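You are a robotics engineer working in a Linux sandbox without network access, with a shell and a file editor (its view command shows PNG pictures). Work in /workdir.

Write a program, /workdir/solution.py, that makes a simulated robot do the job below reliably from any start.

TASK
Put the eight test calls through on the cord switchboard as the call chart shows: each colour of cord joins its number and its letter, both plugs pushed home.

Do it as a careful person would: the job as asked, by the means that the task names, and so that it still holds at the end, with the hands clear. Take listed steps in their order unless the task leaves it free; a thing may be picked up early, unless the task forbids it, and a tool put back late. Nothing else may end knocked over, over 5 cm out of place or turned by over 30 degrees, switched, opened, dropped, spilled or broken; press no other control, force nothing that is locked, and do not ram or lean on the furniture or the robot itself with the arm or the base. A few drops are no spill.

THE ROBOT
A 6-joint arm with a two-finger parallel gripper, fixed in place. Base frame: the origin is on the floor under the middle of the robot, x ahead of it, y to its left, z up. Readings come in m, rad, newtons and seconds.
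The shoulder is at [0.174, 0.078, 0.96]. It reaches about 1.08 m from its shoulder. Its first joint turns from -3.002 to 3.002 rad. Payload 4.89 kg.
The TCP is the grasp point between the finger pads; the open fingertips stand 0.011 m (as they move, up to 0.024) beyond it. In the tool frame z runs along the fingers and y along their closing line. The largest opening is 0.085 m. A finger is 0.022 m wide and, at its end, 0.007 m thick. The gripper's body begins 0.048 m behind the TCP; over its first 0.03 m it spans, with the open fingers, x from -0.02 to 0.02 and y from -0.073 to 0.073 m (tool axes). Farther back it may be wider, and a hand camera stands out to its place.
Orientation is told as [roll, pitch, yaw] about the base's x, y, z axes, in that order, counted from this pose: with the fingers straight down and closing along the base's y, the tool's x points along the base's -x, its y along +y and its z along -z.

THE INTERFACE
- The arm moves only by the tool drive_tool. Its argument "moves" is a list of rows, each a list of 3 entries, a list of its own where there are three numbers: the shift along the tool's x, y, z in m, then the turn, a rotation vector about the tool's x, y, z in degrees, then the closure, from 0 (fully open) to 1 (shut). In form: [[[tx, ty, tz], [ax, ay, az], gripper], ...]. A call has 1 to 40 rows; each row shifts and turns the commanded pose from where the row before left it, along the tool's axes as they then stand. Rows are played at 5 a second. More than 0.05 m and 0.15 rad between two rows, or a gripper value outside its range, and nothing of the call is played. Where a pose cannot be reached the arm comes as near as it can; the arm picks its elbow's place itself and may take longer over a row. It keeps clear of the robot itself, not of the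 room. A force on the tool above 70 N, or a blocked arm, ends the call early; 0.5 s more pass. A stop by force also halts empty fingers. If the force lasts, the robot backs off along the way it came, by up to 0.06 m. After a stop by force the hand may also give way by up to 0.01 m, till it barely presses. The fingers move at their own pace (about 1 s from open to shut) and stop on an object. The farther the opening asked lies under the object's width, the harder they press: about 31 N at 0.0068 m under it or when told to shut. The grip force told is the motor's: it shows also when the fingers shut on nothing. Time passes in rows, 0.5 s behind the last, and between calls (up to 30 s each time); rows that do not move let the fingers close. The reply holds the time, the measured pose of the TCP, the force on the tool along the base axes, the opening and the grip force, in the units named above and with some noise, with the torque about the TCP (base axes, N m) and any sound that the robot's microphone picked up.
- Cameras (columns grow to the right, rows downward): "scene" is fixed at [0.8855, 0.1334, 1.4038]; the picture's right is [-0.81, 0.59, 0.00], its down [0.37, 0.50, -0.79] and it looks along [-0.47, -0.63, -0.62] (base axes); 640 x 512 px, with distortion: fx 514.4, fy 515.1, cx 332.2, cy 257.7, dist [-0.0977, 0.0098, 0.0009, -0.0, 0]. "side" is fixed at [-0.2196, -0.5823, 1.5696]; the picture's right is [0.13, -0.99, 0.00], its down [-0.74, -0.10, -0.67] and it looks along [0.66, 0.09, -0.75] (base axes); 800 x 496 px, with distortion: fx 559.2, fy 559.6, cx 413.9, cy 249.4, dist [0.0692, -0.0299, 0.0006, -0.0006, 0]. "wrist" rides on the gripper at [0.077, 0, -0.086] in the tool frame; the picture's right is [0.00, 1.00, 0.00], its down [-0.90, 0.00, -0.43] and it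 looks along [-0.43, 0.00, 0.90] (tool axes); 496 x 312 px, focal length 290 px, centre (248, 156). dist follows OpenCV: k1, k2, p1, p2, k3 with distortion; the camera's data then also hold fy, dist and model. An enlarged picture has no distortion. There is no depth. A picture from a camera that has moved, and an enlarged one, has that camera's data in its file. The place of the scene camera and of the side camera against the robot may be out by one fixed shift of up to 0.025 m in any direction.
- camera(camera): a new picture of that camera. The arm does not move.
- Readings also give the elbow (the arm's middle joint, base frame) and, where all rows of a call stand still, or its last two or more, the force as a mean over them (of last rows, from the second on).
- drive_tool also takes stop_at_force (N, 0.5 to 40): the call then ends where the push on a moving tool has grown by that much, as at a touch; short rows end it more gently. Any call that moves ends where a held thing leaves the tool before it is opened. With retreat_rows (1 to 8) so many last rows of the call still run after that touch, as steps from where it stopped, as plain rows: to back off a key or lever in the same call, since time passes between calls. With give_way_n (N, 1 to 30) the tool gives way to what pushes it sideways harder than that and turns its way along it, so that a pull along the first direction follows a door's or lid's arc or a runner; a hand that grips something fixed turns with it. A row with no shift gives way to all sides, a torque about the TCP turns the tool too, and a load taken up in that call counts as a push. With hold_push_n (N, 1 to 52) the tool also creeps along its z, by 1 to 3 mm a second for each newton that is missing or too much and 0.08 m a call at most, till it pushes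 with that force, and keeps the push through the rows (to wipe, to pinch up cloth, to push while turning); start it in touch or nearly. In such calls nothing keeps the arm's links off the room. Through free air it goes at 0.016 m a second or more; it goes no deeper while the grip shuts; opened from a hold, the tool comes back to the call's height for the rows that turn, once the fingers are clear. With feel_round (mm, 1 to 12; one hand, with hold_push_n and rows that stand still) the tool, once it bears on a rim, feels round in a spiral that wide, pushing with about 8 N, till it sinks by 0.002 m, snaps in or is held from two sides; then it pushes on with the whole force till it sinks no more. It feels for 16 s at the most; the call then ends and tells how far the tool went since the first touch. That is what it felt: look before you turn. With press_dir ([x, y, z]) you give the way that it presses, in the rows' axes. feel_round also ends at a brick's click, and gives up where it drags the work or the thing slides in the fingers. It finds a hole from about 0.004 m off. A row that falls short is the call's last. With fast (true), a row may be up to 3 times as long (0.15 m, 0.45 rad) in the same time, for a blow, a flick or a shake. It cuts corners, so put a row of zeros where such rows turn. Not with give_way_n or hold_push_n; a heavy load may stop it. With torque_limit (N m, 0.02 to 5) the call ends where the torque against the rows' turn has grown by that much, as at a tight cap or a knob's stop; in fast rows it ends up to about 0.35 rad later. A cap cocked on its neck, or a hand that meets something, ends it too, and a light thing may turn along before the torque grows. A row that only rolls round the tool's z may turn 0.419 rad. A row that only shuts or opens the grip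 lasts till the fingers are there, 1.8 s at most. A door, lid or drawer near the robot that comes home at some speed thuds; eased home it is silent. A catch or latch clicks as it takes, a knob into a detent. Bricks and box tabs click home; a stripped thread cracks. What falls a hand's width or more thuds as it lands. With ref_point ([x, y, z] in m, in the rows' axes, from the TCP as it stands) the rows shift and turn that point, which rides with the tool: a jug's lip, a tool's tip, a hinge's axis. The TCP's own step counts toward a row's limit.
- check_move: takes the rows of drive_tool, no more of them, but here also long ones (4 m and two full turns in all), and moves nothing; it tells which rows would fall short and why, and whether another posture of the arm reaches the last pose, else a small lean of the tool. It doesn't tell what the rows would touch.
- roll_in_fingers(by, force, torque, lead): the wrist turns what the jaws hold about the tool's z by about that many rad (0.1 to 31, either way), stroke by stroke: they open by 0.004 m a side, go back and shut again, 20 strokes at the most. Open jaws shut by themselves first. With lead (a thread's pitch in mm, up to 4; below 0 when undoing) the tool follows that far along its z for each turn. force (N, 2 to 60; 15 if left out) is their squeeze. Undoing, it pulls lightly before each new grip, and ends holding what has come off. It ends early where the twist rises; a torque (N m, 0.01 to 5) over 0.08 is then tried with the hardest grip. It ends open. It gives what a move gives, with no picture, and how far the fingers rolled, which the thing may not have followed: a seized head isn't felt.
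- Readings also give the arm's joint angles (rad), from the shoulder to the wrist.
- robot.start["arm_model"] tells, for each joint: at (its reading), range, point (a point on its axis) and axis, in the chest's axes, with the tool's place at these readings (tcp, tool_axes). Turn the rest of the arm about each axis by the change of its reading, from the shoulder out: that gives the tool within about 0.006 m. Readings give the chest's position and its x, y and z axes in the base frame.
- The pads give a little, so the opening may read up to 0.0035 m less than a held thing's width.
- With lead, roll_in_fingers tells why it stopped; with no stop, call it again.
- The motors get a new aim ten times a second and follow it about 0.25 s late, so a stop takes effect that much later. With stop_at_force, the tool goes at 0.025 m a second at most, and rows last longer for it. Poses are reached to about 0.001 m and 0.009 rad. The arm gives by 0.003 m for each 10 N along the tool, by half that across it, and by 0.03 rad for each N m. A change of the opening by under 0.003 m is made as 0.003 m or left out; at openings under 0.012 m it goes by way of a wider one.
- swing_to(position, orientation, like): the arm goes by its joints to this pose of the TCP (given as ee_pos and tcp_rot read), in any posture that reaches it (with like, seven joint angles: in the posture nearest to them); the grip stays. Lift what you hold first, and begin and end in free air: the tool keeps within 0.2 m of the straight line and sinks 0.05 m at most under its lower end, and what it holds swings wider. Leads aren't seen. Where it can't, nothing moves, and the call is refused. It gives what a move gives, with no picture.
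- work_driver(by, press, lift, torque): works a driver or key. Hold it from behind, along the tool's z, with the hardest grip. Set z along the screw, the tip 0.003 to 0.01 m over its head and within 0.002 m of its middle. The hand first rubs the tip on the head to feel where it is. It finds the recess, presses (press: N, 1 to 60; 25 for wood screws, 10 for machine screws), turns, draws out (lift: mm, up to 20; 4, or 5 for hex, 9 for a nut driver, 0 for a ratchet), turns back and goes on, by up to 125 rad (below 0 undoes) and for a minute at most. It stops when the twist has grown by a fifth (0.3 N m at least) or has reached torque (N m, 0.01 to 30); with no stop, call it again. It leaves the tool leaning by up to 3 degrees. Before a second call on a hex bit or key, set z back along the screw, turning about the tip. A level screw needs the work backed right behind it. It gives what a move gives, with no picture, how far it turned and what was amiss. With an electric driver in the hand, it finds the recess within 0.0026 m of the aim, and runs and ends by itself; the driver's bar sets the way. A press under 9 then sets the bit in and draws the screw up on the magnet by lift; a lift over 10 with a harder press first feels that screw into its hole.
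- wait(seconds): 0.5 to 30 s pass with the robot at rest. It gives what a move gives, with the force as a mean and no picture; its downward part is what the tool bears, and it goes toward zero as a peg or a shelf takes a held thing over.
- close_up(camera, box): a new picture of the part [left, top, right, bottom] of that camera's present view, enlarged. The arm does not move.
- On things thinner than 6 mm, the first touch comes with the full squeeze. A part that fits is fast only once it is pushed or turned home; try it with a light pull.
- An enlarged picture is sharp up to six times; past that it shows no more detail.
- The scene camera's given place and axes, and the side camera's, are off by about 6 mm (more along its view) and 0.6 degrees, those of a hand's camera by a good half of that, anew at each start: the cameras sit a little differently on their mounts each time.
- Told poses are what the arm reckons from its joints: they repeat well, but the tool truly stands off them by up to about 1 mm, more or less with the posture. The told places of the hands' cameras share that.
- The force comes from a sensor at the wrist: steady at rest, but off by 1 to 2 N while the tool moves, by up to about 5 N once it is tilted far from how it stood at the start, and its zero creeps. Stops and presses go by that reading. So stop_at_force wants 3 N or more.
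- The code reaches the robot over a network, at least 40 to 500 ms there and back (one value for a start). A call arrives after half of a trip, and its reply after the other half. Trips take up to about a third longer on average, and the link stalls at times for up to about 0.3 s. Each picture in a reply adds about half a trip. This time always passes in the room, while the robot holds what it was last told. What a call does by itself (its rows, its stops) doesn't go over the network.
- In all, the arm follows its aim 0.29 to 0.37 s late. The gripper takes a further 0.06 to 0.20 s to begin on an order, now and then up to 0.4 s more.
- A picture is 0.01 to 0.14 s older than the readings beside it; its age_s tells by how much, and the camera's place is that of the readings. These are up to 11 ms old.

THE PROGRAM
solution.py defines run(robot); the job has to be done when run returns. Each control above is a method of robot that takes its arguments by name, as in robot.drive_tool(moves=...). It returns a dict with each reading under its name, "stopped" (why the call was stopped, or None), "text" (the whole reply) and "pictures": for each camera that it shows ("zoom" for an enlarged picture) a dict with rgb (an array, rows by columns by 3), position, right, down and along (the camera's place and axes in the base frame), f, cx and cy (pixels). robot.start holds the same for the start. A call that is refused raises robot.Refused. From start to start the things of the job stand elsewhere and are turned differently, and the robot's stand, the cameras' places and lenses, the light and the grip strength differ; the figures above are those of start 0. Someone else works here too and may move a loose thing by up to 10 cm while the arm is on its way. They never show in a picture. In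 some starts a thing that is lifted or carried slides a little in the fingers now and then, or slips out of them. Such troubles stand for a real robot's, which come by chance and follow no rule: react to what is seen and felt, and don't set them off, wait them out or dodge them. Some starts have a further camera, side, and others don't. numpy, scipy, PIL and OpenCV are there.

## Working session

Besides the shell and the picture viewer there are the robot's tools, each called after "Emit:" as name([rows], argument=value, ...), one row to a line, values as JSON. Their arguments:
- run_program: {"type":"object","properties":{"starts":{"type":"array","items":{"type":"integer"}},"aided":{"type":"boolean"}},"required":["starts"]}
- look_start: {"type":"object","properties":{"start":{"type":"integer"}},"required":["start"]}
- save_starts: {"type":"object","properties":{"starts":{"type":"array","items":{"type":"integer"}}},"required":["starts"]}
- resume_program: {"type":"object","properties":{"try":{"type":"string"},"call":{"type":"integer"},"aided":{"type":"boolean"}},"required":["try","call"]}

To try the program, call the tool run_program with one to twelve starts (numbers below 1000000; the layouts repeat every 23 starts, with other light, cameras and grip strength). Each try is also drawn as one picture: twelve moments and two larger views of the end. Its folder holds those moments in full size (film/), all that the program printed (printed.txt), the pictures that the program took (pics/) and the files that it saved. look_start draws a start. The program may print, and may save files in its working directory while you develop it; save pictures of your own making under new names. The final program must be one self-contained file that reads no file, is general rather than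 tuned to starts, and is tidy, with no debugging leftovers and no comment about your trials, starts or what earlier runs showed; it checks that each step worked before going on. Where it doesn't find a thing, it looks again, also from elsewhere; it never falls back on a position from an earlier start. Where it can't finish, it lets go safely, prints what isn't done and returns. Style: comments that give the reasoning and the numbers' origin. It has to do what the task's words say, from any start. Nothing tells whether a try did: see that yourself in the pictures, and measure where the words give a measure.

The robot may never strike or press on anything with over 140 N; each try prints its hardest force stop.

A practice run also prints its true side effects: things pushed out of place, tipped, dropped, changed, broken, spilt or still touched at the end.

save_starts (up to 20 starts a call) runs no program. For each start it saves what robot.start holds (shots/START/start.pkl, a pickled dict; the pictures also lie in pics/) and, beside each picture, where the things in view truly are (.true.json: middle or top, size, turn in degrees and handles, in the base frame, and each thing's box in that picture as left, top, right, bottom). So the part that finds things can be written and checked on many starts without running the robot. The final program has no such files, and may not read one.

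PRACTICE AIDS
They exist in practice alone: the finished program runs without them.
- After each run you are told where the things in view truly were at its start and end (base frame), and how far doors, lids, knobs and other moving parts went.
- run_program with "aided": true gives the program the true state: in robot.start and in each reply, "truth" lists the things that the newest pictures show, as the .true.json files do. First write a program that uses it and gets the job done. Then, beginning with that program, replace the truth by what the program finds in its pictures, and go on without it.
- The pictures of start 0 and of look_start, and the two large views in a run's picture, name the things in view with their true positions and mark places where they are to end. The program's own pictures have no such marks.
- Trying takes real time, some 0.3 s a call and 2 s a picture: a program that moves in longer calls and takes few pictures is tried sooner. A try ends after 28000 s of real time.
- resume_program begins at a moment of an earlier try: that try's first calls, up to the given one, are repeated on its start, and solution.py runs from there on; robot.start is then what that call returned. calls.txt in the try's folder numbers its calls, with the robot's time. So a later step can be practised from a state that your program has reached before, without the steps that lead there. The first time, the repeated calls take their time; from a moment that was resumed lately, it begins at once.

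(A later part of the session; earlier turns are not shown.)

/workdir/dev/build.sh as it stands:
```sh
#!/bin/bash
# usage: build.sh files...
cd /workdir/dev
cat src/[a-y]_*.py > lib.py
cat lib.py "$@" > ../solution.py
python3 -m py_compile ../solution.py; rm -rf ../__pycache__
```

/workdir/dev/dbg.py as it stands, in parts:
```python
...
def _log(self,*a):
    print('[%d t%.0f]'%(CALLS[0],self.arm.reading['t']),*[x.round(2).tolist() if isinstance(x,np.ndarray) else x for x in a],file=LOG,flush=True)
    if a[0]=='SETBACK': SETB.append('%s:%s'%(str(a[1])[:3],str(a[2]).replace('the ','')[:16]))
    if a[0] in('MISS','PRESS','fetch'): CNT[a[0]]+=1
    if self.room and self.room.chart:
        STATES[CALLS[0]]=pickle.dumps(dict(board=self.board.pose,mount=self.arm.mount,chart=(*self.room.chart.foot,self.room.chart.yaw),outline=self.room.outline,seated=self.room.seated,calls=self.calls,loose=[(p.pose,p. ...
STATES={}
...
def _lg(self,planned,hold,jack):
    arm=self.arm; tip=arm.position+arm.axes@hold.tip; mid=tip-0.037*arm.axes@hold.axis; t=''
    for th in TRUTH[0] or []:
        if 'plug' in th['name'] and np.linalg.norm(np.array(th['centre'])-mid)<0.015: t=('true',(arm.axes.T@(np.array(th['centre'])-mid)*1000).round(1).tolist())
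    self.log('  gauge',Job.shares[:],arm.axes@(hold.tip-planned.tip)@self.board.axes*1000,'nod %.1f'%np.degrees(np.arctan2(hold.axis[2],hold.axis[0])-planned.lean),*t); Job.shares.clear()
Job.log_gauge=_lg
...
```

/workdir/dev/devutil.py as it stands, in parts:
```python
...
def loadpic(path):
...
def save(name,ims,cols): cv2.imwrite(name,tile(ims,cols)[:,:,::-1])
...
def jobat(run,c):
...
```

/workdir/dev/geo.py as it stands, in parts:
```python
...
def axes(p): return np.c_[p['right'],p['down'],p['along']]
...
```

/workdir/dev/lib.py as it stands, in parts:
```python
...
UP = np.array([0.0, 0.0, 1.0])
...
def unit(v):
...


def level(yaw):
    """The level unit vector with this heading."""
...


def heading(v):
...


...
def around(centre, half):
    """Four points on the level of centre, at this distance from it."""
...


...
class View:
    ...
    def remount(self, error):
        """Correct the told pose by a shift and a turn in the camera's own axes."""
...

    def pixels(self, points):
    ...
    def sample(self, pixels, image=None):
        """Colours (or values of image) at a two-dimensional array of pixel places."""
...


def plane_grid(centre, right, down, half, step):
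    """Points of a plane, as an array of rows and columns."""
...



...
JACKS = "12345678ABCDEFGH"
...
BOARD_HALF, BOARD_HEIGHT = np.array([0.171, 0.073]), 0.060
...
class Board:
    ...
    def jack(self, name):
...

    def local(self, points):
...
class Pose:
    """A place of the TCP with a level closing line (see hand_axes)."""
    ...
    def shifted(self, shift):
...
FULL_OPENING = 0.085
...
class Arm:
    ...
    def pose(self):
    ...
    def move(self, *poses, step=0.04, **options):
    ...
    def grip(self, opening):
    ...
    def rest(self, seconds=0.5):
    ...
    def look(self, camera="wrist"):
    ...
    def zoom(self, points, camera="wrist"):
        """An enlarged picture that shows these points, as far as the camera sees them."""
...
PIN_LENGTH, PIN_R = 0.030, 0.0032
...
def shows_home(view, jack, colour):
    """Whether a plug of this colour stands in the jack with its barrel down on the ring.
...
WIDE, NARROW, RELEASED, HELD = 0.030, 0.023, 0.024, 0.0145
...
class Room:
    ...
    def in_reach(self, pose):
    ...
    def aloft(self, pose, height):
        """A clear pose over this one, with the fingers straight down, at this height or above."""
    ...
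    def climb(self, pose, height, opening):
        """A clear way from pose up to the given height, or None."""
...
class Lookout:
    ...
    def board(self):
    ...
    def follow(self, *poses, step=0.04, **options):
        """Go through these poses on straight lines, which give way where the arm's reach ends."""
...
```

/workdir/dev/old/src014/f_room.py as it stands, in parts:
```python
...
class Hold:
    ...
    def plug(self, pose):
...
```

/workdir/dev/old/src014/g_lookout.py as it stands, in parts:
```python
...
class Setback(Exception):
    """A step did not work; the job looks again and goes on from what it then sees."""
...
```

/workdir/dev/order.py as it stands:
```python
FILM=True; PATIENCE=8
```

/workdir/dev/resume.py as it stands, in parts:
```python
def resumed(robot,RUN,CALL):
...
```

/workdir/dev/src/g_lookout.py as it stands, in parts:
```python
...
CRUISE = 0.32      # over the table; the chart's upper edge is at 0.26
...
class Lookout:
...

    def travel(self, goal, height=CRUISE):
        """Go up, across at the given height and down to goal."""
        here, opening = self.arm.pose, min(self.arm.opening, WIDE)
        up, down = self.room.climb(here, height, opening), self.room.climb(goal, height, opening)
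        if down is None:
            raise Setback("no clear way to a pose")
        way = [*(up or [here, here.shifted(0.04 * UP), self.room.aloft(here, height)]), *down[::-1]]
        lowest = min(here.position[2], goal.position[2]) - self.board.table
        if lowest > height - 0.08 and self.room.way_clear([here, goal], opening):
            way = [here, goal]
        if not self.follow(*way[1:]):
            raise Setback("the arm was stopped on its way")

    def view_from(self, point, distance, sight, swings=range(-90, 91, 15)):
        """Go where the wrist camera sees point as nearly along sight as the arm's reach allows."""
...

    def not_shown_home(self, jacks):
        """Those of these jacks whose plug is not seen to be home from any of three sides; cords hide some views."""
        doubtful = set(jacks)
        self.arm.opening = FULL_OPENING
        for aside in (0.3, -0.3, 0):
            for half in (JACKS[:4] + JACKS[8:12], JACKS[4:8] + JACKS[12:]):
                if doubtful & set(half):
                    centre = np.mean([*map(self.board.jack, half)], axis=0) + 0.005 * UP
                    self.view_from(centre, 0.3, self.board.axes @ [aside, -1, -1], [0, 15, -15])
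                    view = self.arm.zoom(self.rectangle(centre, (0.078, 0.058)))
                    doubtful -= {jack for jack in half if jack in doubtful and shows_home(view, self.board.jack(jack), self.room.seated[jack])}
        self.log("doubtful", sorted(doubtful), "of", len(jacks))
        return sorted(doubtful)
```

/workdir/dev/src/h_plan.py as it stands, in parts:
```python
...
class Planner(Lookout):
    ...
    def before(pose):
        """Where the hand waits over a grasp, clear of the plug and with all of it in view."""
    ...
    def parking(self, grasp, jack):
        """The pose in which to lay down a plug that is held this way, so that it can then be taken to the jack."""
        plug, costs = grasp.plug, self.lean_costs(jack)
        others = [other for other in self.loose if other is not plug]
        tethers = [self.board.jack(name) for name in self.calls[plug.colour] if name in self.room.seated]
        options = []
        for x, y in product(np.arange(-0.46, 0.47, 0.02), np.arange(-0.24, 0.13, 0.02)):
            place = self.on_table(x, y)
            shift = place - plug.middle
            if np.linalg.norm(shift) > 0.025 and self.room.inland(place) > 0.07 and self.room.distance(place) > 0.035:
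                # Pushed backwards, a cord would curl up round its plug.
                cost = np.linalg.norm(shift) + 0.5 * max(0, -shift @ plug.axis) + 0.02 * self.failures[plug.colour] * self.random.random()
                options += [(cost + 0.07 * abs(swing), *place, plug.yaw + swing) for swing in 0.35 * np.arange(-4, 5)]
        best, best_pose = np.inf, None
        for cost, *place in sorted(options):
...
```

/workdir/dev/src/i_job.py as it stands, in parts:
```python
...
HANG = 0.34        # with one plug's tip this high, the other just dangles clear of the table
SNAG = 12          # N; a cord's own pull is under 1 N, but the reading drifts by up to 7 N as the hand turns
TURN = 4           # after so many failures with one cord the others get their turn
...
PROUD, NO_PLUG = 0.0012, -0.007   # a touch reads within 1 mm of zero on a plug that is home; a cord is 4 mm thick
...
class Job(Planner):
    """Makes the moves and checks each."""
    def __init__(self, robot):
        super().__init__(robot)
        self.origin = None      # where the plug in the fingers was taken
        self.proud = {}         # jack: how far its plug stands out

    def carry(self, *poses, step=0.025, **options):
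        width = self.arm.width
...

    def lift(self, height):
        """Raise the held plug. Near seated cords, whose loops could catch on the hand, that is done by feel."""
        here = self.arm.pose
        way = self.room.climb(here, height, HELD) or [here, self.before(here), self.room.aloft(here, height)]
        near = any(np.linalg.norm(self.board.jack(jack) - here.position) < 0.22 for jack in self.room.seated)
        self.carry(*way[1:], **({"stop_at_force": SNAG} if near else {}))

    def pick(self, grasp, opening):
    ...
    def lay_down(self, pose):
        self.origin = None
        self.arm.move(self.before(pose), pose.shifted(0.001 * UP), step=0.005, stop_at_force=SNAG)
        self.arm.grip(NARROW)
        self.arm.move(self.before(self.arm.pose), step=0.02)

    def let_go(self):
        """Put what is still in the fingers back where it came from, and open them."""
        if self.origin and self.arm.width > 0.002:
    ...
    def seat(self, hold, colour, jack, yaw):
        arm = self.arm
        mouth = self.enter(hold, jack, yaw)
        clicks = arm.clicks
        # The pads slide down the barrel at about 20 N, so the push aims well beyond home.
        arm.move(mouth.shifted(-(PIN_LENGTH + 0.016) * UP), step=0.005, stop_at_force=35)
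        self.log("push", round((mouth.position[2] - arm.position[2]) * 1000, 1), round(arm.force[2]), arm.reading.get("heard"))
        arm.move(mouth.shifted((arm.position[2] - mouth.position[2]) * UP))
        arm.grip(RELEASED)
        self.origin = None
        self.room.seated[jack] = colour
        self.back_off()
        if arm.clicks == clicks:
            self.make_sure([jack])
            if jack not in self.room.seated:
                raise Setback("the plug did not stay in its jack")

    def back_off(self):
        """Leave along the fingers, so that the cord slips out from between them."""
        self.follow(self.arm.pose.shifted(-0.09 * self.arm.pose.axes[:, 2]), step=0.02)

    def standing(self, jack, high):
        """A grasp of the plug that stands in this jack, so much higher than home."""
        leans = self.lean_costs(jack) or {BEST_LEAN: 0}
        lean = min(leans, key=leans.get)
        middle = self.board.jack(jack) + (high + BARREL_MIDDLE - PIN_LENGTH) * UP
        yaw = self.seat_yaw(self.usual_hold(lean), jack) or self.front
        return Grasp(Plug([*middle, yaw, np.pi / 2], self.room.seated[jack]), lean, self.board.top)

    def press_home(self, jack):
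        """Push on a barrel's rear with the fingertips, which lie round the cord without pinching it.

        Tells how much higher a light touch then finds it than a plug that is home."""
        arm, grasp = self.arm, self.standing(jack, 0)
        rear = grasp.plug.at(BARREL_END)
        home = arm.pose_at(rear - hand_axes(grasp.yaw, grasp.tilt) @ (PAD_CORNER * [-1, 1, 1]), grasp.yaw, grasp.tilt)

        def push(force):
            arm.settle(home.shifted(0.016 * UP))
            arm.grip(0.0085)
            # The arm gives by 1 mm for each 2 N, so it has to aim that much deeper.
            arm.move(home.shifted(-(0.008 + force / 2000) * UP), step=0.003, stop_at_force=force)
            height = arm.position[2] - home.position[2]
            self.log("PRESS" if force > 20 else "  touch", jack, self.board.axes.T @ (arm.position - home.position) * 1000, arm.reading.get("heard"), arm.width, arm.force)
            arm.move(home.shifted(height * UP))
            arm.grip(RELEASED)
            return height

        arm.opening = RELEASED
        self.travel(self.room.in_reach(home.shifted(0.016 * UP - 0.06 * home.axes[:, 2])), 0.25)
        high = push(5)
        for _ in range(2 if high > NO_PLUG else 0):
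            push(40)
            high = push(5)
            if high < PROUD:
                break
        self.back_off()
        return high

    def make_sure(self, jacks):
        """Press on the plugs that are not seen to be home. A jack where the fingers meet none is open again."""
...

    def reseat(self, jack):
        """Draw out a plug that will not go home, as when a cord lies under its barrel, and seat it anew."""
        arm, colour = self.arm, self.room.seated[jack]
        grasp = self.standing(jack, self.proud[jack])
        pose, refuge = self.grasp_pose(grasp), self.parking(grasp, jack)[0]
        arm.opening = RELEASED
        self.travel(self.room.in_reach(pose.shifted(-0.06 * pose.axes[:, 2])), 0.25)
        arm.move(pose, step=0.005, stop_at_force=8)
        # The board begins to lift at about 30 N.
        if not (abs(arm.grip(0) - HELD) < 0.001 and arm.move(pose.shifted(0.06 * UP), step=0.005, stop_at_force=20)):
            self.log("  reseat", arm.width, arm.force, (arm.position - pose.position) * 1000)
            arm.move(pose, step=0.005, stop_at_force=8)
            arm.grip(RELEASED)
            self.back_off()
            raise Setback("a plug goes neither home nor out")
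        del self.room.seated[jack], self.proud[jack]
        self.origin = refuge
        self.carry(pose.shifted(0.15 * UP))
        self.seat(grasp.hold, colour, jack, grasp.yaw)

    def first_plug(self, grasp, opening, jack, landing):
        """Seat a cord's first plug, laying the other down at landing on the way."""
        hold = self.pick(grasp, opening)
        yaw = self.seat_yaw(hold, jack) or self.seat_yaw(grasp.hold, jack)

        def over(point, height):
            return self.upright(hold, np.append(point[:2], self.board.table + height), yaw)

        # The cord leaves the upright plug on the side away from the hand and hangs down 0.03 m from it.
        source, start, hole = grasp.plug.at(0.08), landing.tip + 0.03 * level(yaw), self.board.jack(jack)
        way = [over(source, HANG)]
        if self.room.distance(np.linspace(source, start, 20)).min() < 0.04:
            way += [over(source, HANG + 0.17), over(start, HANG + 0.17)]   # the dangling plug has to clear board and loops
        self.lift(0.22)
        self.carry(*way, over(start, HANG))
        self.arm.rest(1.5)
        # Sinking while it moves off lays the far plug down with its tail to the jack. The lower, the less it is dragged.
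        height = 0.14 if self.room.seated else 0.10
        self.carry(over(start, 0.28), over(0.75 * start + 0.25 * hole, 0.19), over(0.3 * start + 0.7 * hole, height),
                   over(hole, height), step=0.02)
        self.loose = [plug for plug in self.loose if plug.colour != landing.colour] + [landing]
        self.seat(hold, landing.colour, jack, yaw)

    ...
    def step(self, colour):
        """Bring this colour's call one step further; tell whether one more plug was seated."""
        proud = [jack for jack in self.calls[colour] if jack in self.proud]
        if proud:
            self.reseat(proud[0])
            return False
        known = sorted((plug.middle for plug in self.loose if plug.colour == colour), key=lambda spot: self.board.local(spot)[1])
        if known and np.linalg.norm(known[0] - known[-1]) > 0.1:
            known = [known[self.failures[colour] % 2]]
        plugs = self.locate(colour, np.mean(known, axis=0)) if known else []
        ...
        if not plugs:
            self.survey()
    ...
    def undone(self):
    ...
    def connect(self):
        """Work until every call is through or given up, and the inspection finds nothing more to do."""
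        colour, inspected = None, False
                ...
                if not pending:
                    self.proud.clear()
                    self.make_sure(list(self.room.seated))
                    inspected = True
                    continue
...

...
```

View /workdir/runs/025_start27/film.png

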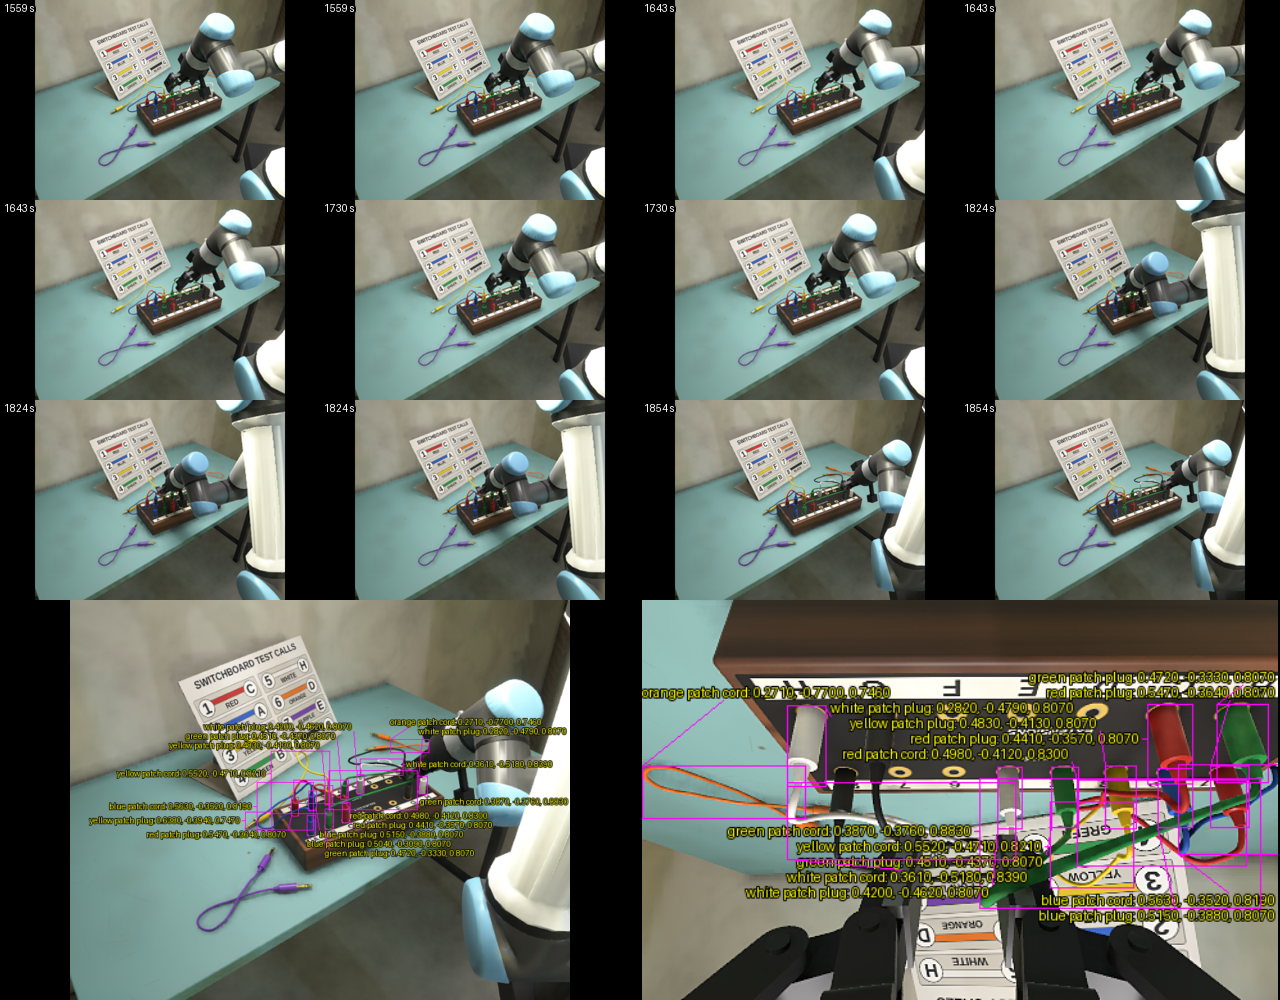

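```bash
cd /workdir/dev; cat ../runs/025_start27/piclist.txt | tr '\n' ' '; ls ../runs/025_start27/pics | grep png | tr '\n' ' '; python3 - <<'EOF'
from devutil import *
fs=sorted(glob.glob('/workdir/runs/025_start27/pics/*zoom.png'))[-3:]
ims=[cv2.resize(cv2.imread(f)[:,:,::-1],(620,390)) for f in fs]
for n in ('07_1824s','10_1854s','11_1854s'):
    im=cv2.imread(f'/workdir/runs/025_start27/film/{n}.png')[:,:,::-1]; print(im.shape)
    h,w=im.shape[:2]
    ims.append(cv2.resize(im[int(h*.33):int(h*.68),int(w*.35):int(w*.8)],(620,390),interpolation=cv2.INTER_CUBIC))
save('m0.png',ims,3)
EOF
```

```text
   pic 729 wrist    pic 731 wrist    pic 733 wrist    pic 772 wrist    pic 774 wrist    pic 776 wrist    pic 782 wrist    pic 788 wrist 745_zoom.png 794_zoom.png 796_zoom.png 798_zoom.png 837_zoom.png 839_zoom.png 842_zoom.png 848_zoom.png 854_zoom.png (400, 640, 3)
(400, 640, 3)
(400, 640, 3)
```

View /workdir/dev/m0.png

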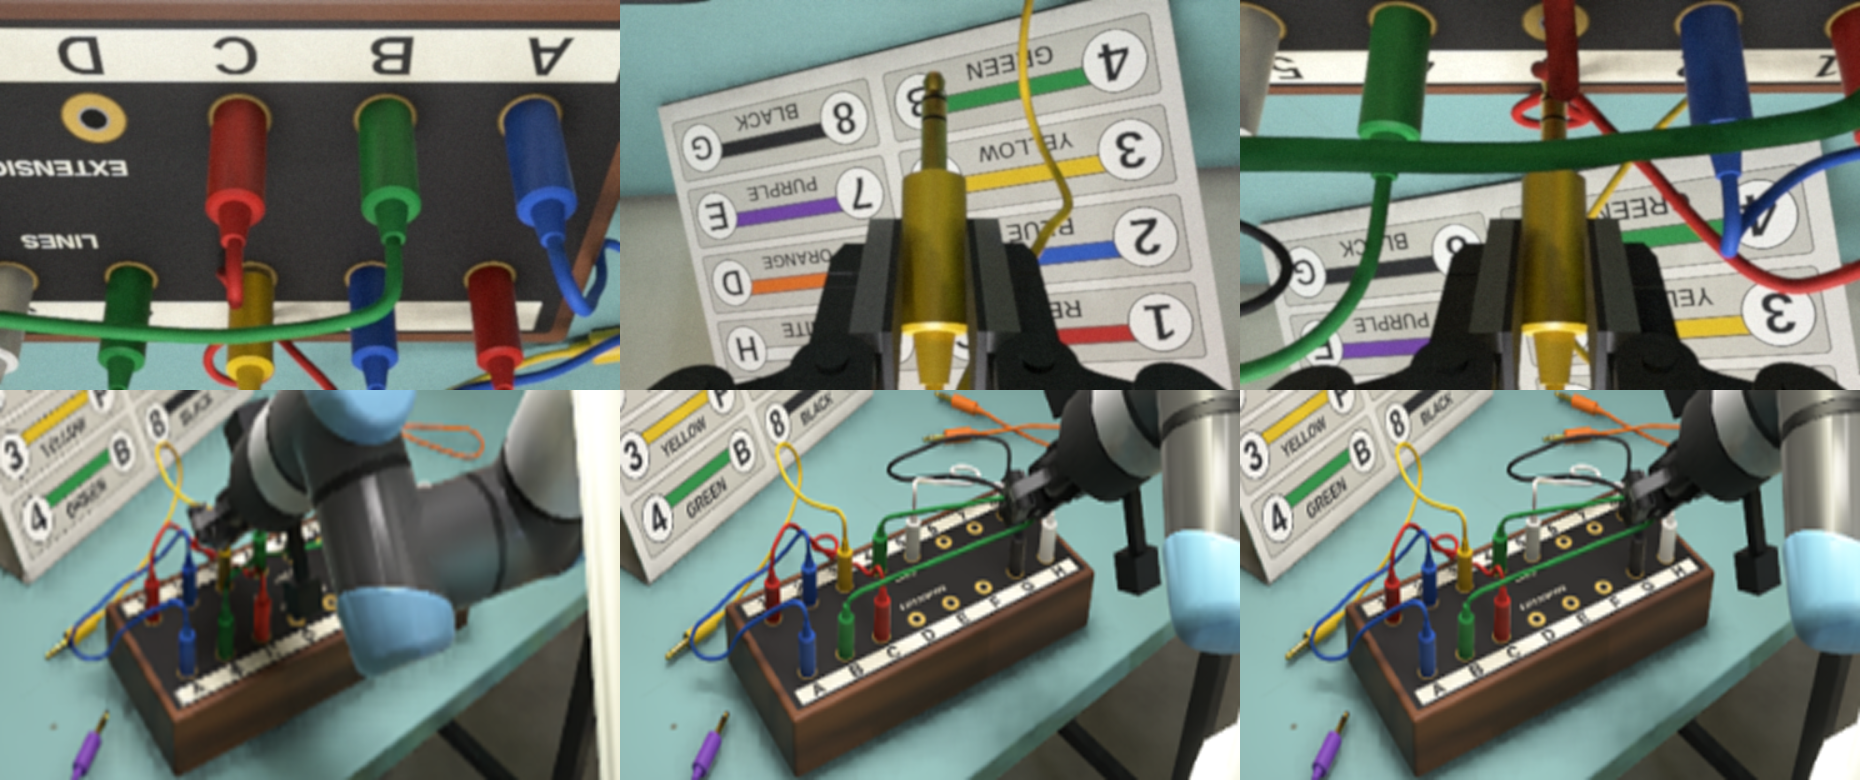

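```bash
cd /workdir/dev; cat > exp11.py <<'EOF'
def run(robot):
    self=resumed(robot,'025_start27',838); arm=self.arm; arm.opening=RELEASED
    B=self.board.axes.T
    def say(t):
        print(t,'pos',(self.board.local(arm.position)*1000).round(),'F',B@(arm.force-f0),arm.reading['stopped'],arm.reading.get('heard'))
    def pic(): arm.zoom(around(arm.position,0.09),'scene'); arm.look()
    arm.rest(); f0=arm.force
    ok=self.follow(arm.pose.shifted(-0.09*arm.pose.axes[:,2]),step=0.02,stop_at_force=6); say('back'); print(arm.reading['text'][:400]); pic()
    pull=unit((arm.force-f0)*[1,1,0])
    here=arm.pose
    ok=self.follow(Pose(here.position+0.09*pull+0.02*UP,here.yaw,0),stop_at_force=8); say('over'); pic()
    ok=self.follow(arm.pose.shifted(0.16*UP),stop_at_force=8); say('up'); pic()
EOF
./build.sh order.py dbg.py resume.py exp11.py
```

```text
(no output)
```

Emit:
resume_program(try="025_start27", call=838)

```text
start 27: the program crashed; ended at 1852 s after 0 calls; force stops 0; side effects: sb green is still touched; picture: runs/026_start27/film.png
truly, at the start (base frame, m): red patch cord middle [0.175, -0.71, 0.744]; red patch plug middle [0.217, -0.593, 0.747], turned -29.0 degrees; red patch plug middle [0.254, -0.615, 0.747], turned -35.0 degrees; blue patch cord middle [0.751, -0.227, 0.743]; blue patch plug middle [0.647, -0.293, 0.747], turned 133.0 degrees; blue patch plug middle [0.677, -0.325, 0.747], turned 133.0 degrees; yellow patch cord middle [0.343, -0.692, 0.743]; yellow patch plug middle [0.43, -0.601, 0.747], turned 110.0 degrees; yellow patch plug middle [0.445, -0.642, 0.747], turned -70.0 degrees; green patch cord middle [0.627, -0.077, 0.745]; green patch plug middle [0.528, -0.151, 0.747], turned 136.0 degrees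; green patch plug middle [0.546, -0.167, 0.747], turned 130.0 degrees; white patch cord middle [0.813, -0.261, 0.743]; white patch plug middle [0.714, -0.335, 0.747], turned -44.0 degrees; white patch plug middle [0.745, -0.365, 0.747], turned 137.0 degrees; orange patch cord middle [0.21, -0.717, 0.745]
truly, at the end (base frame, m): red patch cord middle [0.498, -0.412, 0.83]; red patch plug middle [0.441, -0.357, 0.807], turned 36.0 degrees; red patch plug middle [0.547, -0.364, 0.807], turned -53.0 degrees; blue patch cord middle [0.563, -0.352, 0.819]; blue patch plug middle [0.515, -0.388, 0.807], turned 131.0 degrees; blue patch plug middle [0.504, -0.309, 0.807], turned -142.0 degrees; yellow patch cord middle [0.552, -0.471, 0.821]; yellow patch plug middle [0.638, -0.394, 0.747], turned -36.0 degrees; yellow patch plug middle [0.483, -0.413, 0.807], turned -55.0 degrees; green patch cord middle [0.407, -0.406, 0.861]; green patch plug middle [0.472, -0.333, 0.807], turned 120.0 degrees; green patch plug middle [0.452, -0.437, 0.807], turned -70.0 degrees; white patch cord middle [0.361, -0.518, 0.839]; white patch plug middle [0.282, -0.479, 0.807], turned 38.0 degrees; white patch plug middle [0.42, -0.462, 0.807], turned 123.0 degrees; orange patch cord middle [0.271, -0.77, 0.746]
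Traceback (most recent call last):
  File "solution.py", line 1884, in run
    self=resumed(robot,'025_start27',838); arm=self.arm; arm.opening=RELEASED
  File "solution.py", line 1876, in resumed
    S=pickle.load(open(f'/workdir/runs/{RUN}/states.pkl','rb')); st=pickle.loads(S[max(k for k in S if k<=CALL)])
                  ~~~~^^^^^^^^^^^^^^^^^^^^^^^^^^^^^^^^^^^^^^^^
FileNotFoundError: [Errno 2] No such file or directory: '/workdir/runs/025_start27/states.pkl'
```

```bash
cd /workdir/dev; python3 - <<'EOF'
from devutil import *
fs=sorted(glob.glob('/workdir/runs/026_start27/pics/*.png'))[-6:]
save('m0.png',[cv2.resize(cv2.imread(f)[:,:,::-1],(560,400)) for f in fs[0::2]+fs[1::2]],3)
EOF
```

```text
Traceback (most recent call last):
  File "<stdin>", line 3, in <module>
  File "/workdir/dev/devutil.py", line 16, in save
    def save(name,ims,cols): cv2.imwrite(name,tile(ims,cols)[:,:,::-1])
                                              ~~~~^^^^^^^^^^
  File "/workdir/dev/devutil.py", line 10, in tile
    H=max(i.shape[0] for i in ims); W=max(i.shape[1] for i in ims)
ValueError: max() iterable argument is empty
```

View /workdir/dev/m0.png

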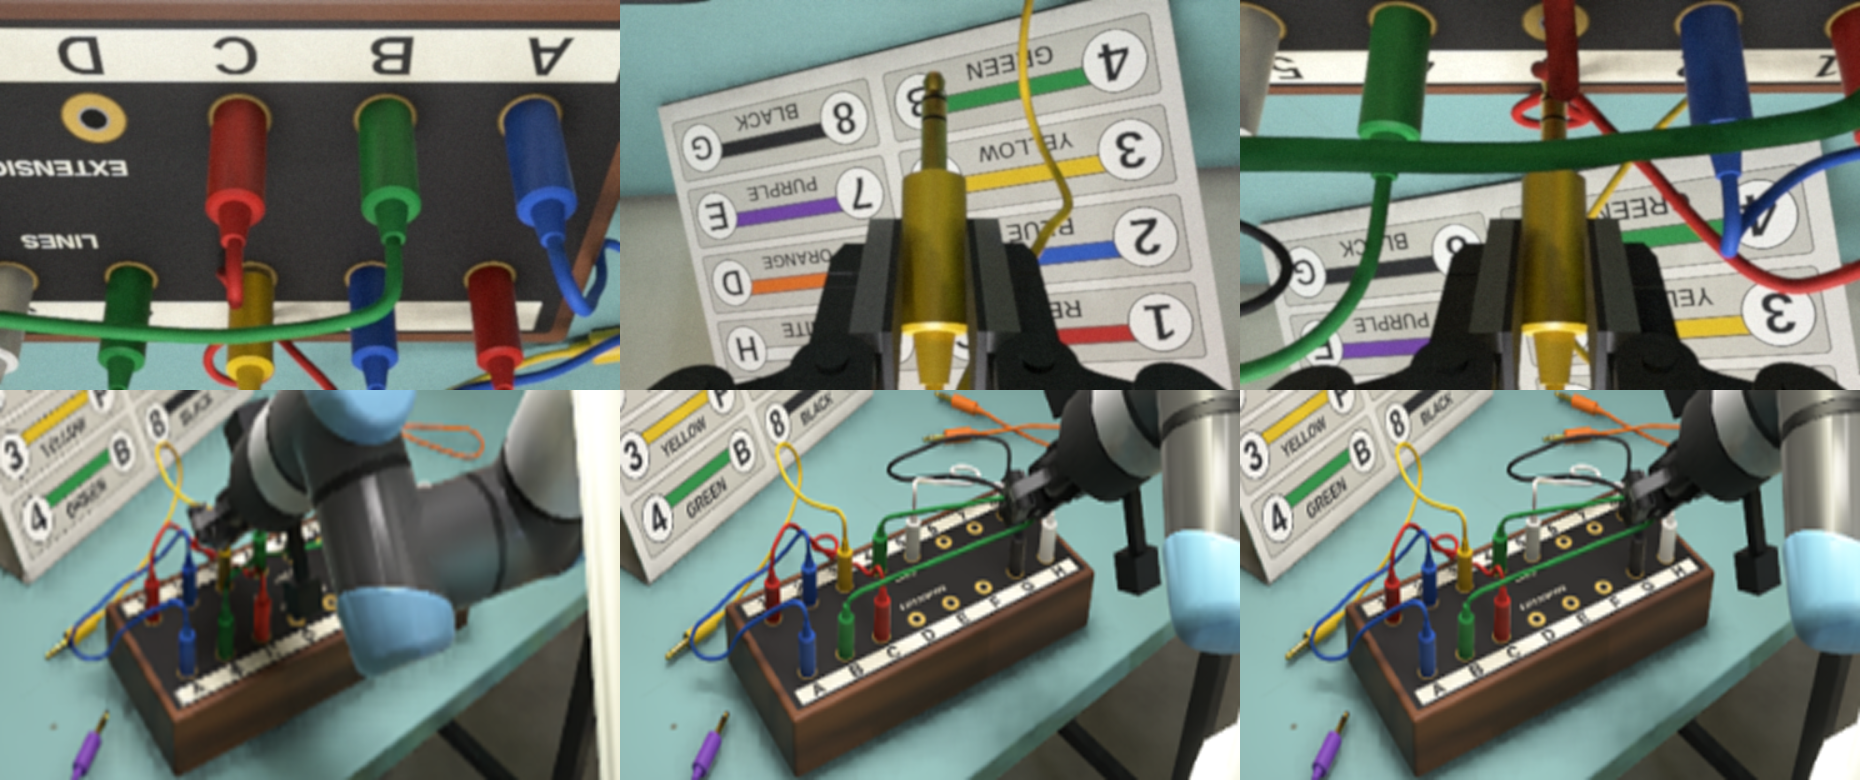

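```bash
cd /workdir/dev; sed -i "s/self=resumed(robot,'025_start27',838);/self=resumed(robot,'020_start27',681);/" exp11.py; ./build.sh order.py dbg.py resume.py exp11.py; rm m0.png
```

```text
(no output)
```

Emit:
resume_program(try="025_start27", call=838)

```text
start 27: the program ran to its end; ended at 1873 s after 10 calls; force stops 0; side effects: none; picture: runs/027_start27/film.png
truly, at the start (base frame, m): red patch cord middle [0.175, -0.71, 0.744]; red patch plug middle [0.217, -0.593, 0.747], turned -29.0 degrees; red patch plug middle [0.254, -0.615, 0.747], turned -35.0 degrees; blue patch cord middle [0.751, -0.227, 0.743]; blue patch plug middle [0.647, -0.293, 0.747], turned 133.0 degrees; blue patch plug middle [0.677, -0.325, 0.747], turned 133.0 degrees; yellow patch cord middle [0.343, -0.692, 0.743]; yellow patch plug middle [0.43, -0.601, 0.747], turned 110.0 degrees; yellow patch plug middle [0.445, -0.642, 0.747], turned -70.0 degrees; green patch cord middle [0.627, -0.077, 0.745]; green patch plug middle [0.528, -0.151, 0.747], turned 136.0 degrees; green patch plug middle [0.546, -0.167, 0.747], turned 130.0 degrees; white patch cord middle [0.813, -0.261, 0.743]; white patch plug middle [0.714, -0.335, 0.747], turned -44.0 degrees; white patch plug middle [0.745, -0.365, 0.747], turned 137.0 degrees; orange patch cord middle [0.21, -0.717, 0.745]
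truly, at the end (base frame, m): red patch cord middle [0.498, -0.412, 0.83]; red patch plug middle [0.441, -0.357, 0.807], turned 35.0 degrees; red patch plug middle [0.547, -0.364, 0.807], turned -53.0 degrees; blue patch cord middle [0.563, -0.352, 0.819]; blue patch plug middle [0.515, -0.388, 0.807], turned 131.0 degrees; blue patch plug middle [0.504, -0.309, 0.807], turned -141.0 degrees; yellow patch cord middle [0.552, -0.471, 0.821]; yellow patch plug middle [0.638, -0.394, 0.747], turned -36.0 degrees; yellow patch plug middle [0.483, -0.413, 0.807], turned -55.0 degrees; green patch cord middle [0.395, -0.391, 0.868]; green patch plug middle [0.472, -0.333, 0.807], turned 119.0 degrees; green patch plug middle [0.451, -0.437, 0.807], turned -70.0 degrees; white patch cord middle [0.361, -0.518, 0.839]; white patch plug middle [0.282, -0.479, 0.807], turned 38.0 degrees; white patch plug middle [0.42, -0.462, 0.807], turned 122.0 degrees; orange patch cord middle [0.271, -0.77, 0.746]
back pos [-59.  90. 106.] F [ 3.86 -1.71 -1.5 ] stopped in row 5: the force on the tool changed by as much as was asked; the commanded pose now lies on the row's line, as far along as the tool got None
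t: 1857.8
ee_pos: [0.313, -0.3867, 0.9066]
tcp_rot: [0.009, -0.701, -0.923]
wrist_force: [8.5, 1.1, 2.6]
moment: [0.2, 0.66, -0.45]
width: 0.0239
gripper_force: 1.3
joint angles: [-1.487, 0.045, 0.0, 2.634, 3.295, 1.211, -0.45]
elbow: [0.069, -0.0188, 1.385]
joints allow a turn about the tool's z of: [3.491, -2.443]
chest position: [0.0002, -0.0, 0.96]
chest axes: [[1.0, 0.0, -0.0002], [0.0, 1.0, 
over pos [ 22.  54. 126.] F [-3.95  2.41 -3.  ] None None
up pos [ 22.  54. 286.] F [-3.85  2.71 -3.4 ] None None
```

```bash
cd /workdir/dev; python3 - <<'EOF'
from devutil import *
fs=sorted(glob.glob('/workdir/runs/027_start27/pics/*.png'))[-6:]
save('m0.png',[cv2.resize(cv2.imread(f)[:,:,::-1],(500,360)) for f in fs[0::2]+fs[1::2]],3)
EOF
```

```text
(no output)
```

View /workdir/dev/m0.png

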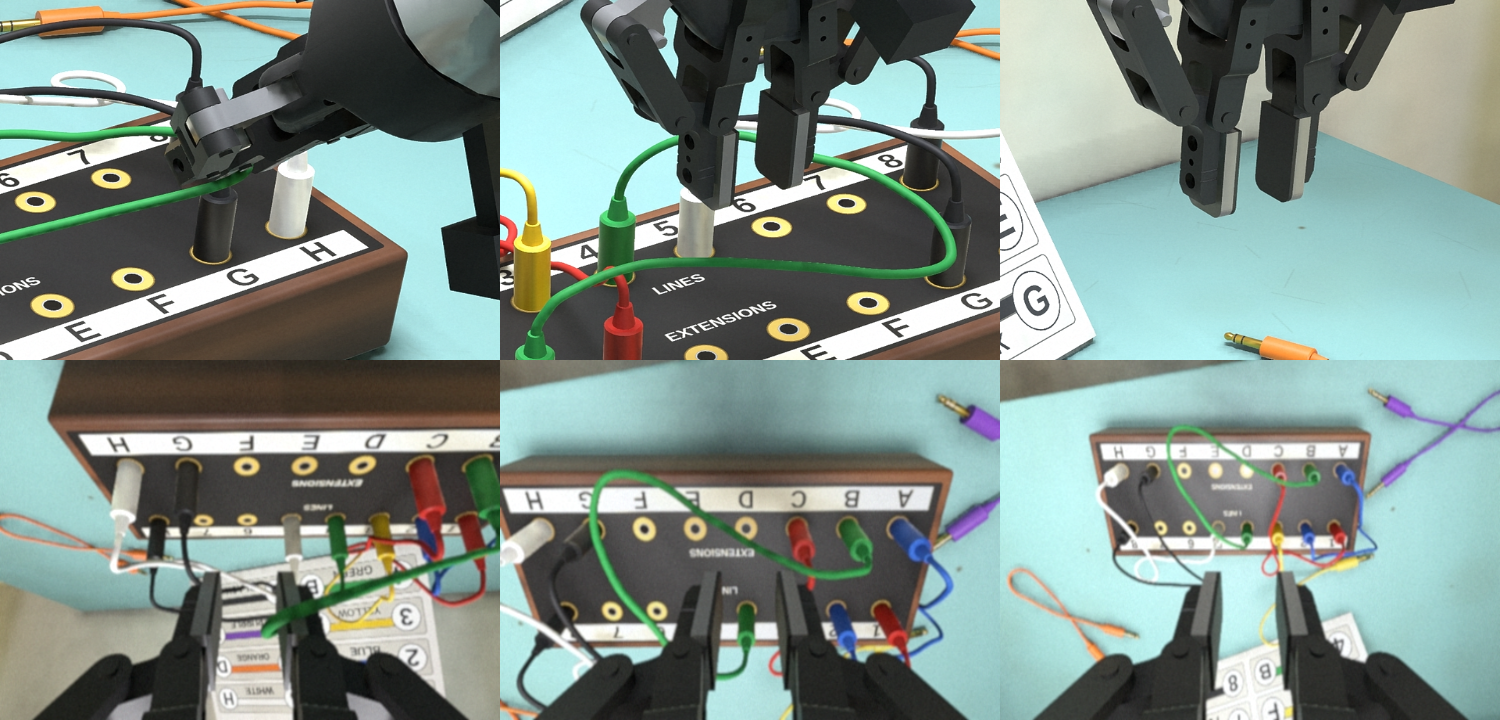

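```bash
cd /workdir/dev; python3 - <<'EOF'
p='src/i_job.py'; s=open(p).read()

s=s.replace('''    def lift(self, height):
        """Raise the held plug. Near seated cords, whose loops could catch on the hand, that is done by feel."""
        here = self.arm.pose
        way = self.room.climb(here, height, HELD) or [here, self.before(here), self.room.aloft(here, height)]
        near = any(np.linalg.norm(self.board.jack(jack) - here.position) < 0.22 for jack in self.room.seated)
        self.carry(*way[1:], **({"stop_at_force": SNAG} if near else {}))
''','''    def among_cords(self):
        """Whether the loop of a seated cord could have caught on the hand."""
        return any(np.linalg.norm(self.board.jack(jack) - self.arm.position) < LOOP for jack in self.room.seated)

    def lift(self, height):
        """Raise the held plug; among seated cords, by feel."""
        self.carry(*self.way_up(height)[1:], **({"stop_at_force": SNAG} if self.among_cords() else {}))

    def withdraw(self, back=0.0):
        """Draw the empty hand back along its fingers, so that a cord slips out from between them, and up, by feel.

        A loop that has caught on a finger drops off when the hand follows its pull with the fingers down."""
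        arm = self.arm
        for _ in range(6):
            if not self.among_cords():
                return
            force, behind = arm.force, self.room.in_reach(arm.pose.shifted(-back * arm.pose.axes[:, 2]))
            if self.follow(*self.way_up(LOOP + BOARD_HEIGHT, behind), stop_at_force=SNAG):
                return
            back, pull = 0, heading(arm.force - force) + self.random.normal(0, 0.3)
            self.log("SNAG", self.board.local(arm.position), self.board.axes.T @ (arm.force - force))
            self.film(arm.position, 0.12)
            slack = Pose(arm.position + 0.08 * level(pull), arm.pose.yaw + self.random.normal(0, 0.4), 0)
            self.follow(self.room.aloft(slack, 0.16), stop_at_force=SNAG)
''')
s=s.replace('''        self.arm.move(self.before(self.arm.pose), step=0.02)

    def let_go(self):''','''        self.arm.move(self.before(self.arm.pose), step=0.02)
        self.withdraw()

    def let_go(self):''')
s=s.replace('''        self.origin = None
        self.arm.grip(WIDE)
''','''        self.origin = None
        self.arm.grip(WIDE)
        self.withdraw()
''')
a=s.index('        clicks = arm.clicks\n        # The pads slide'); b=s.index('    def standing(')
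s=s[:a]+'''        clicks = arm.clicks
        # The pads slide down the barrel at about 20 N, so the push aims well beyond home.
        arm.move(mouth.shifted(-(PIN_LENGTH + 0.016) * UP), step=0.005, stop_at_force=35)
        sunk = mouth.position[2] - arm.position[2]
        self.log("push", round(sunk * 1000, 1), round(arm.force[2]), arm.reading.get("heard"))
        arm.move(mouth.shifted(-sunk * UP))
        arm.grip(RELEASED)
        self.origin = None
        self.room.seated[jack] = colour
        self.withdraw(0.09)
        # A click is no proof: a plug also latches with a cord squashed under its barrel.
        if arm.clicks == clicks or sunk < PIN_LENGTH or self.not_shown_home([jack]):
            self.press_home(jack)
        if jack not in self.room.seated:
            raise Setback("the plug did not stay in its jack")

'''+s[b:]
s=s.replace('''        """Push on a barrel's rear with the fingertips, which lie round the cord without pinching it.

        Tells how much higher a light touch then finds it than a plug that is home."""''','''        """Push on a barrel's rear with the fingertips, which lie round the cord without pinching it.

        A light touch then tells whether the plug is home, stands proud or is not there at all."""''')
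a=s.index('        self.back_off()\n        return high'); b=s.index('    def reseat(')
s=s[:a]+'''        self.withdraw(0.09)
        self.proud.pop(jack, None)
        if high < NO_PLUG:
            del self.room.seated[jack]
        elif high > PROUD:
            self.proud[jack] = high

'''+s[b:]
s=s.replace('''            arm.grip(RELEASED)
            self.back_off()
            raise Setback("a plug goes neither home nor out")
''','''            arm.grip(RELEASED)
            self.withdraw(0.09)
            return self.press_home(jack)
''')
s=s.replace('''        if proud:
            self.reseat(proud[0])
''','''        if proud:
            self.failures[colour] += 1
            self.reseat(proud[0])
''')
s=s.replace('''                    self.proud.clear()
                    self.make_sure(list(self.room.seated))
''','''                    for jack in self.not_shown_home(self.room.seated.keys() - self.proud.keys()):
                        self.press_home(jack)
''')
s=s.replace('''        self.lift(0.22)
        self.carry(*way, over(start, HANG))''','''        self.lift(LOOP + BOARD_HEIGHT)
        self.carry(*way, over(start, HANG))''')
s=s.replace('''SNAG = 12 ''','''LOOP = 0.23        # no loop of a seated cord reaches further from its jacks
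SNAG = 12 ''')
open(p,'w').write(s)

p='src/g_lookout.py'; s=open(p).read()
s=s.replace('''    def travel(self, goal, height=CRUISE):
        """Go up, across at the given height and down to goal."""
        here, opening = self.arm.pose, min(self.arm.opening, WIDE)
        up, down = self.room.climb(here, height, opening), self.room.climb(goal, height, opening)
        if down is None:
            raise Setback("no clear way to a pose")
        way = [*(up or [here, here.shifted(0.04 * UP), self.room.aloft(here, height)]), *down[::-1]]
''','''    def way_up(self, height, start=None):
        """Poses from where the hand is up to this height. From a spot that is too tight it rises straight first."""
        start = start or self.arm.pose
        return (self.room.climb(start, height, np.clip(self.arm.opening, HELD, WIDE))
                or [start, start.shifted(0.04 * UP), self.room.aloft(start, height)])

    def travel(self, goal, height=CRUISE):
        """Go up, across at the given height and down to goal."""
        here, opening = self.arm.pose, np.clip(self.arm.opening, HELD, WIDE)
        down = self.room.climb(goal, height, opening)
        if down is None:
            raise Setback("no clear way to a pose")
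        way = [*self.way_up(height), *down[::-1]]
''')
a=s.index('    def not_shown_home(')
s=s[:a]+'''    def not_shown_home(self, jacks):
        """Those of these jacks whose plug is not seen to be home from any of five sides; cords hide some views."""
        doubtful = set(jacks)
        self.arm.opening = FULL_OPENING
        for sight in ((0.3, -1, -1), (-0.3, -1, -1), (0, -0.7, -1), (0.8, -0.8, -1), (-0.8, -0.8, -1)):
            for half in (JACKS[:4] + JACKS[8:12], JACKS[4:8] + JACKS[12:]):
                holes = {jack: self.board.jack(jack) for jack in half if jack in doubtful}
                if holes:
                    self.view_from(np.mean(list(holes.values()), axis=0), 0.3, self.board.axes @ sight, [0, 15, -15])
                    view = self.arm.zoom([around(hole + 0.005 * UP, 0.025) for hole in holes.values()])
                    doubtful -= {jack for jack, hole in holes.items() if shows_home(view, hole, self.room.seated[jack])}
                    if doubtful & set(half): self.log("  unseen", sight, sorted(doubtful & set(half)))  # dev
        self.log("doubtful", sorted(doubtful), "of", len(jacks))
        return sorted(doubtful)
'''
open(p,'w').write(s)
p='src/h_plan.py'; s=open(p).read()
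s=s.replace("np.arange(-0.24, 0.13, 0.02)","np.arange(-0.2, 0.13, 0.02)")
open(p,'w').write(s)
p='dbg.py'; s=open(p).read()
s=s.replace("('MISS','PRESS','fetch')","('MISS','PRESS','fetch','SNAG','  reseat','  SHAKE stopped')")
s=s.replace("Job.shares[:],","[float(x) for x in Job.shares],")
open(p,'w').write(s)
EOF
grep -n "back_off\|make_sure" src/*.py
cat > exp12.py <<'EOF'
def run(robot):
    self=resumed(robot,'020_start27',681)
    try:
        print(self.not_shown_home(list(self.room.seated)))
        self.connect(); print(self.undone())
    finally: pickle.dump(STATES,open('states.pkl','wb'))
EOF
./build.sh order.py dbg.py resume.py exp12.py
```

```text
(no output)
```

Emit:
resume_program(try="020_start27", call=681, aided=true)

```text
start 27: the program ran to its end; ended at 2217 s after 250 calls; force stops 0; side effects: none; picture: runs/028_start27/film.png
truly, at the start (base frame, m): red patch cord middle [0.175, -0.71, 0.744]; red patch plug middle [0.217, -0.593, 0.747], turned -29.0 degrees; red patch plug middle [0.254, -0.615, 0.747], turned -35.0 degrees; blue patch cord middle [0.751, -0.227, 0.743]; blue patch plug middle [0.647, -0.293, 0.747], turned 133.0 degrees; blue patch plug middle [0.677, -0.325, 0.747], turned 133.0 degrees; yellow patch cord middle [0.343, -0.692, 0.743]; yellow patch plug middle [0.43, -0.601, 0.747], turned 110.0 degrees; yellow patch plug middle [0.445, -0.642, 0.747], turned -70.0 degrees; green patch cord middle [0.627, -0.077, 0.745]; green patch plug middle [0.528, -0.151, 0.747], turned 136.0 degrees; green patch plug middle [0.546, -0.167, 0.747], turned 130.0 degrees; white patch cord middle [0.813, -0.261, 0.743]; white patch plug middle [0.714, -0.335, 0.747], turned -44.0 degrees; white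 patch plug middle [0.745, -0.365, 0.747], turned 137.0 degrees; orange patch cord middle [0.21, -0.717, 0.745]
truly, at the end (base frame, m): red patch cord middle [0.499, -0.414, 0.831]; red patch plug middle [0.441, -0.357, 0.807], turned 35.0 degrees; red patch plug middle [0.547, -0.364, 0.807], turned -54.0 degrees; blue patch cord middle [0.566, -0.354, 0.825]; blue patch plug middle [0.515, -0.388, 0.807], turned 133.0 degrees; blue patch plug middle [0.504, -0.308, 0.807], turned -141.0 degrees; yellow patch cord middle [0.387, -0.382, 0.845]; yellow patch plug middle [0.346, -0.43, 0.807], turned 73.0 degrees; yellow patch plug middle [0.483, -0.413, 0.807], turned -53.0 degrees; green patch cord middle [0.411, -0.387, 0.838]; green patch plug middle [0.472, -0.333, 0.807], turned 119.0 degrees; green patch plug middle [0.452, -0.437, 0.807], turned -71.0 degrees; white patch cord middle [0.36, -0.513, 0.829]; white patch plug middle [0.282, -0.479, 0.807], turned 38.0 degrees; white patch plug middle [0.42, -0.461, 0.807], turned 122.0 degrees; orange patch cord middle [0.449, -0.467, 0.849]
[]
[]
```

```bash
cd /workdir/dev; grep -v "raise\|pregrasp\|gauge\|furniture" ../runs/028_start27/log.txt | sed 's/np.float64//g' | cut -c1-140
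```

```text
[683 t1564]   unseen (0.3, -1, -1) ['3']
[687 t1576]   unseen (-0.3, -1, -1) ['3']
[689 t1581] doubtful [] of 11
[709 t1623] survey yel0.54 ora0.56 pur0.57 pur0.47 covered {'yellow', 'orange'}
[713 t1633] located yellow [([0.273, -0.137], 15, 0)]
[713 t1633] direct F [50.0, 0.0] 0.03
[721 t1650] grip 0.0148 40.1
[731 t1683] enter 10.2 ring [-0.08, -0.06]
[732 t1686] push 33.2 33 snap
[737 t1702]   unseen (0.3, -1, -1) ['F']
[739 t1708]   unseen (-0.3, -1, -1) ['F']
[741 t1713] doubtful [] of 1
[761 t1757] survey ora0.56 ora0.43 pur0.59 pur0.53 covered {'orange'}
[765 t1767] located purple [([0.181, 0.116], 156, 0), ([0.2, -0.016], -139, 0)]
[765 t1767] plans [('7', (0.81), [0.06, -0.23]), ('E', (0.2), [-0.02, -0.22])]
[765 t1767] direct 7 [50.0, 0.0] 0.03
[773 t1786] grip 0.0144 39.9
[786 t1837] enter 10.1 ring None
[787 t1839] push 30.3 40 snap
[792 t1856] doubtful [] of 1
[798 t1866] located purple [([0.042, -0.192], -27, 0)]
[798 t1866] direct E [45.0, 0.0] 0.03
[806 t1883] grip 0.0148 39.7
[816 t1918] enter 10.9 ring None
[817 t1920] push 32.9 37 snap
[822 t1936]   unseen (0.3, -1, -1) ['E']
[824 t1942] doubtful [] of 1
[830 t1954] survey ora0.53 ora0.47 covered set()
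[834 t1963] located orange [([-0.251, -0.327], -64, 2), ([-0.183, -0.254], -20, 0)]
[834 t1963] plans [('6', (0.76), [0.12, -0.21]), ('D', (0.2), [0.02, -0.22])]
[834 t1963] direct 6 [50.0, 0.0] 0.03
[843 t1987] grip 0.0148 40.0
[856 t2029] enter 10.4 ring None
[857 t2031] push 31.2 38 snap
[862 t2049] doubtful [] of 1
[868 t2059] located orange [([0.139, -0.218], -34, 0)]
[868 t2059] direct D [35.0, 0.0] 0.03
[876 t2077] grip 0.0148 40.0
[886 t2111] enter 10.5 ring None
[887 t2114] push 33.6 36 snap
[892 t2131] doubtful [] of 1
[896 t2140]   unseen (0.3, -1, -1) ['3', '4']
[898 t2146]   unseen (0.3, -1, -1) ['8']
[900 t2152]   unseen (-0.3, -1, -1) ['3']
[904 t2163]   unseen (0, -0.7, -1) ['3']
[906 t2167]   unseen (0.8, -0.8, -1) ['3']
[908 t2172]   unseen (-0.8, -0.8, -1) ['3']
[908 t2172] doubtful ['3'] of 16
[914 t2183]   touch 3 [0.14, -0.43, 3.48] None 0.0092 [3.8, -0.7, 5.8]
[921 t2195] PRESS 3 [-0.52, -0.31, -0.22] snap 0.0088 [4.4, 0.2, 4.9]
[928 t2206]   touch 3 [-0.1, -0.25, -0.12] None 0.0084 [4.0, -0.1, 4.5]
```

```bash
cd /workdir/dev; cat >> devutil.py <<'EOF'
def picmap(run):
    fs=[f[:-4] for f in sorted(glob.glob(f'/workdir/runs/{run}/pics/*.png'),key=lambda f:int(f.split('/')[-1].split('_')[0])) if '/000_' not in f]
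    cs=[int(l.split()[1]) for l in open(f'/workdir/runs/{run}/piclist.txt')]
    assert 0<=len(fs)-len(cs)<=3,(len(fs),len(cs))
    return dict(zip(cs,fs[len(fs)-len(cs):]))
EOF
cat > t40.py <<'EOF'
from devutil import *
run='028_start27'; m=picmap(run); ims=[]
for c,jack in ((683,'3'),(687,'3'),(689,'3'),(896,'3'),(900,'3'),(904,'3'),(906,'3'),(908,'3'),(737,'F'),(739,'F'),(741,'F'),(792,'7')):
    j=jobat(run,c); v=loadpic(m[c]).remount(j.arm.mount); h=j.board.jack(jack)
    s=unit(h-v.position); r=unit(np.cross(s,UP)); d=np.cross(s,r)
    im=v.sample(v.pixels(plane_grid(h+0.004*UP,r,d,(0.016,0.016),0.0001)))
    cv2.putText(im,'%d %s el%.0f'%(c,jack,np.degrees(np.arcsin(-s[2]))),(3,14),0,0.5,(255,255,255),1); ims.append(im)
save('m0.png',ims,4)
EOF
python3 t40.py
```

```text
(no output)
```

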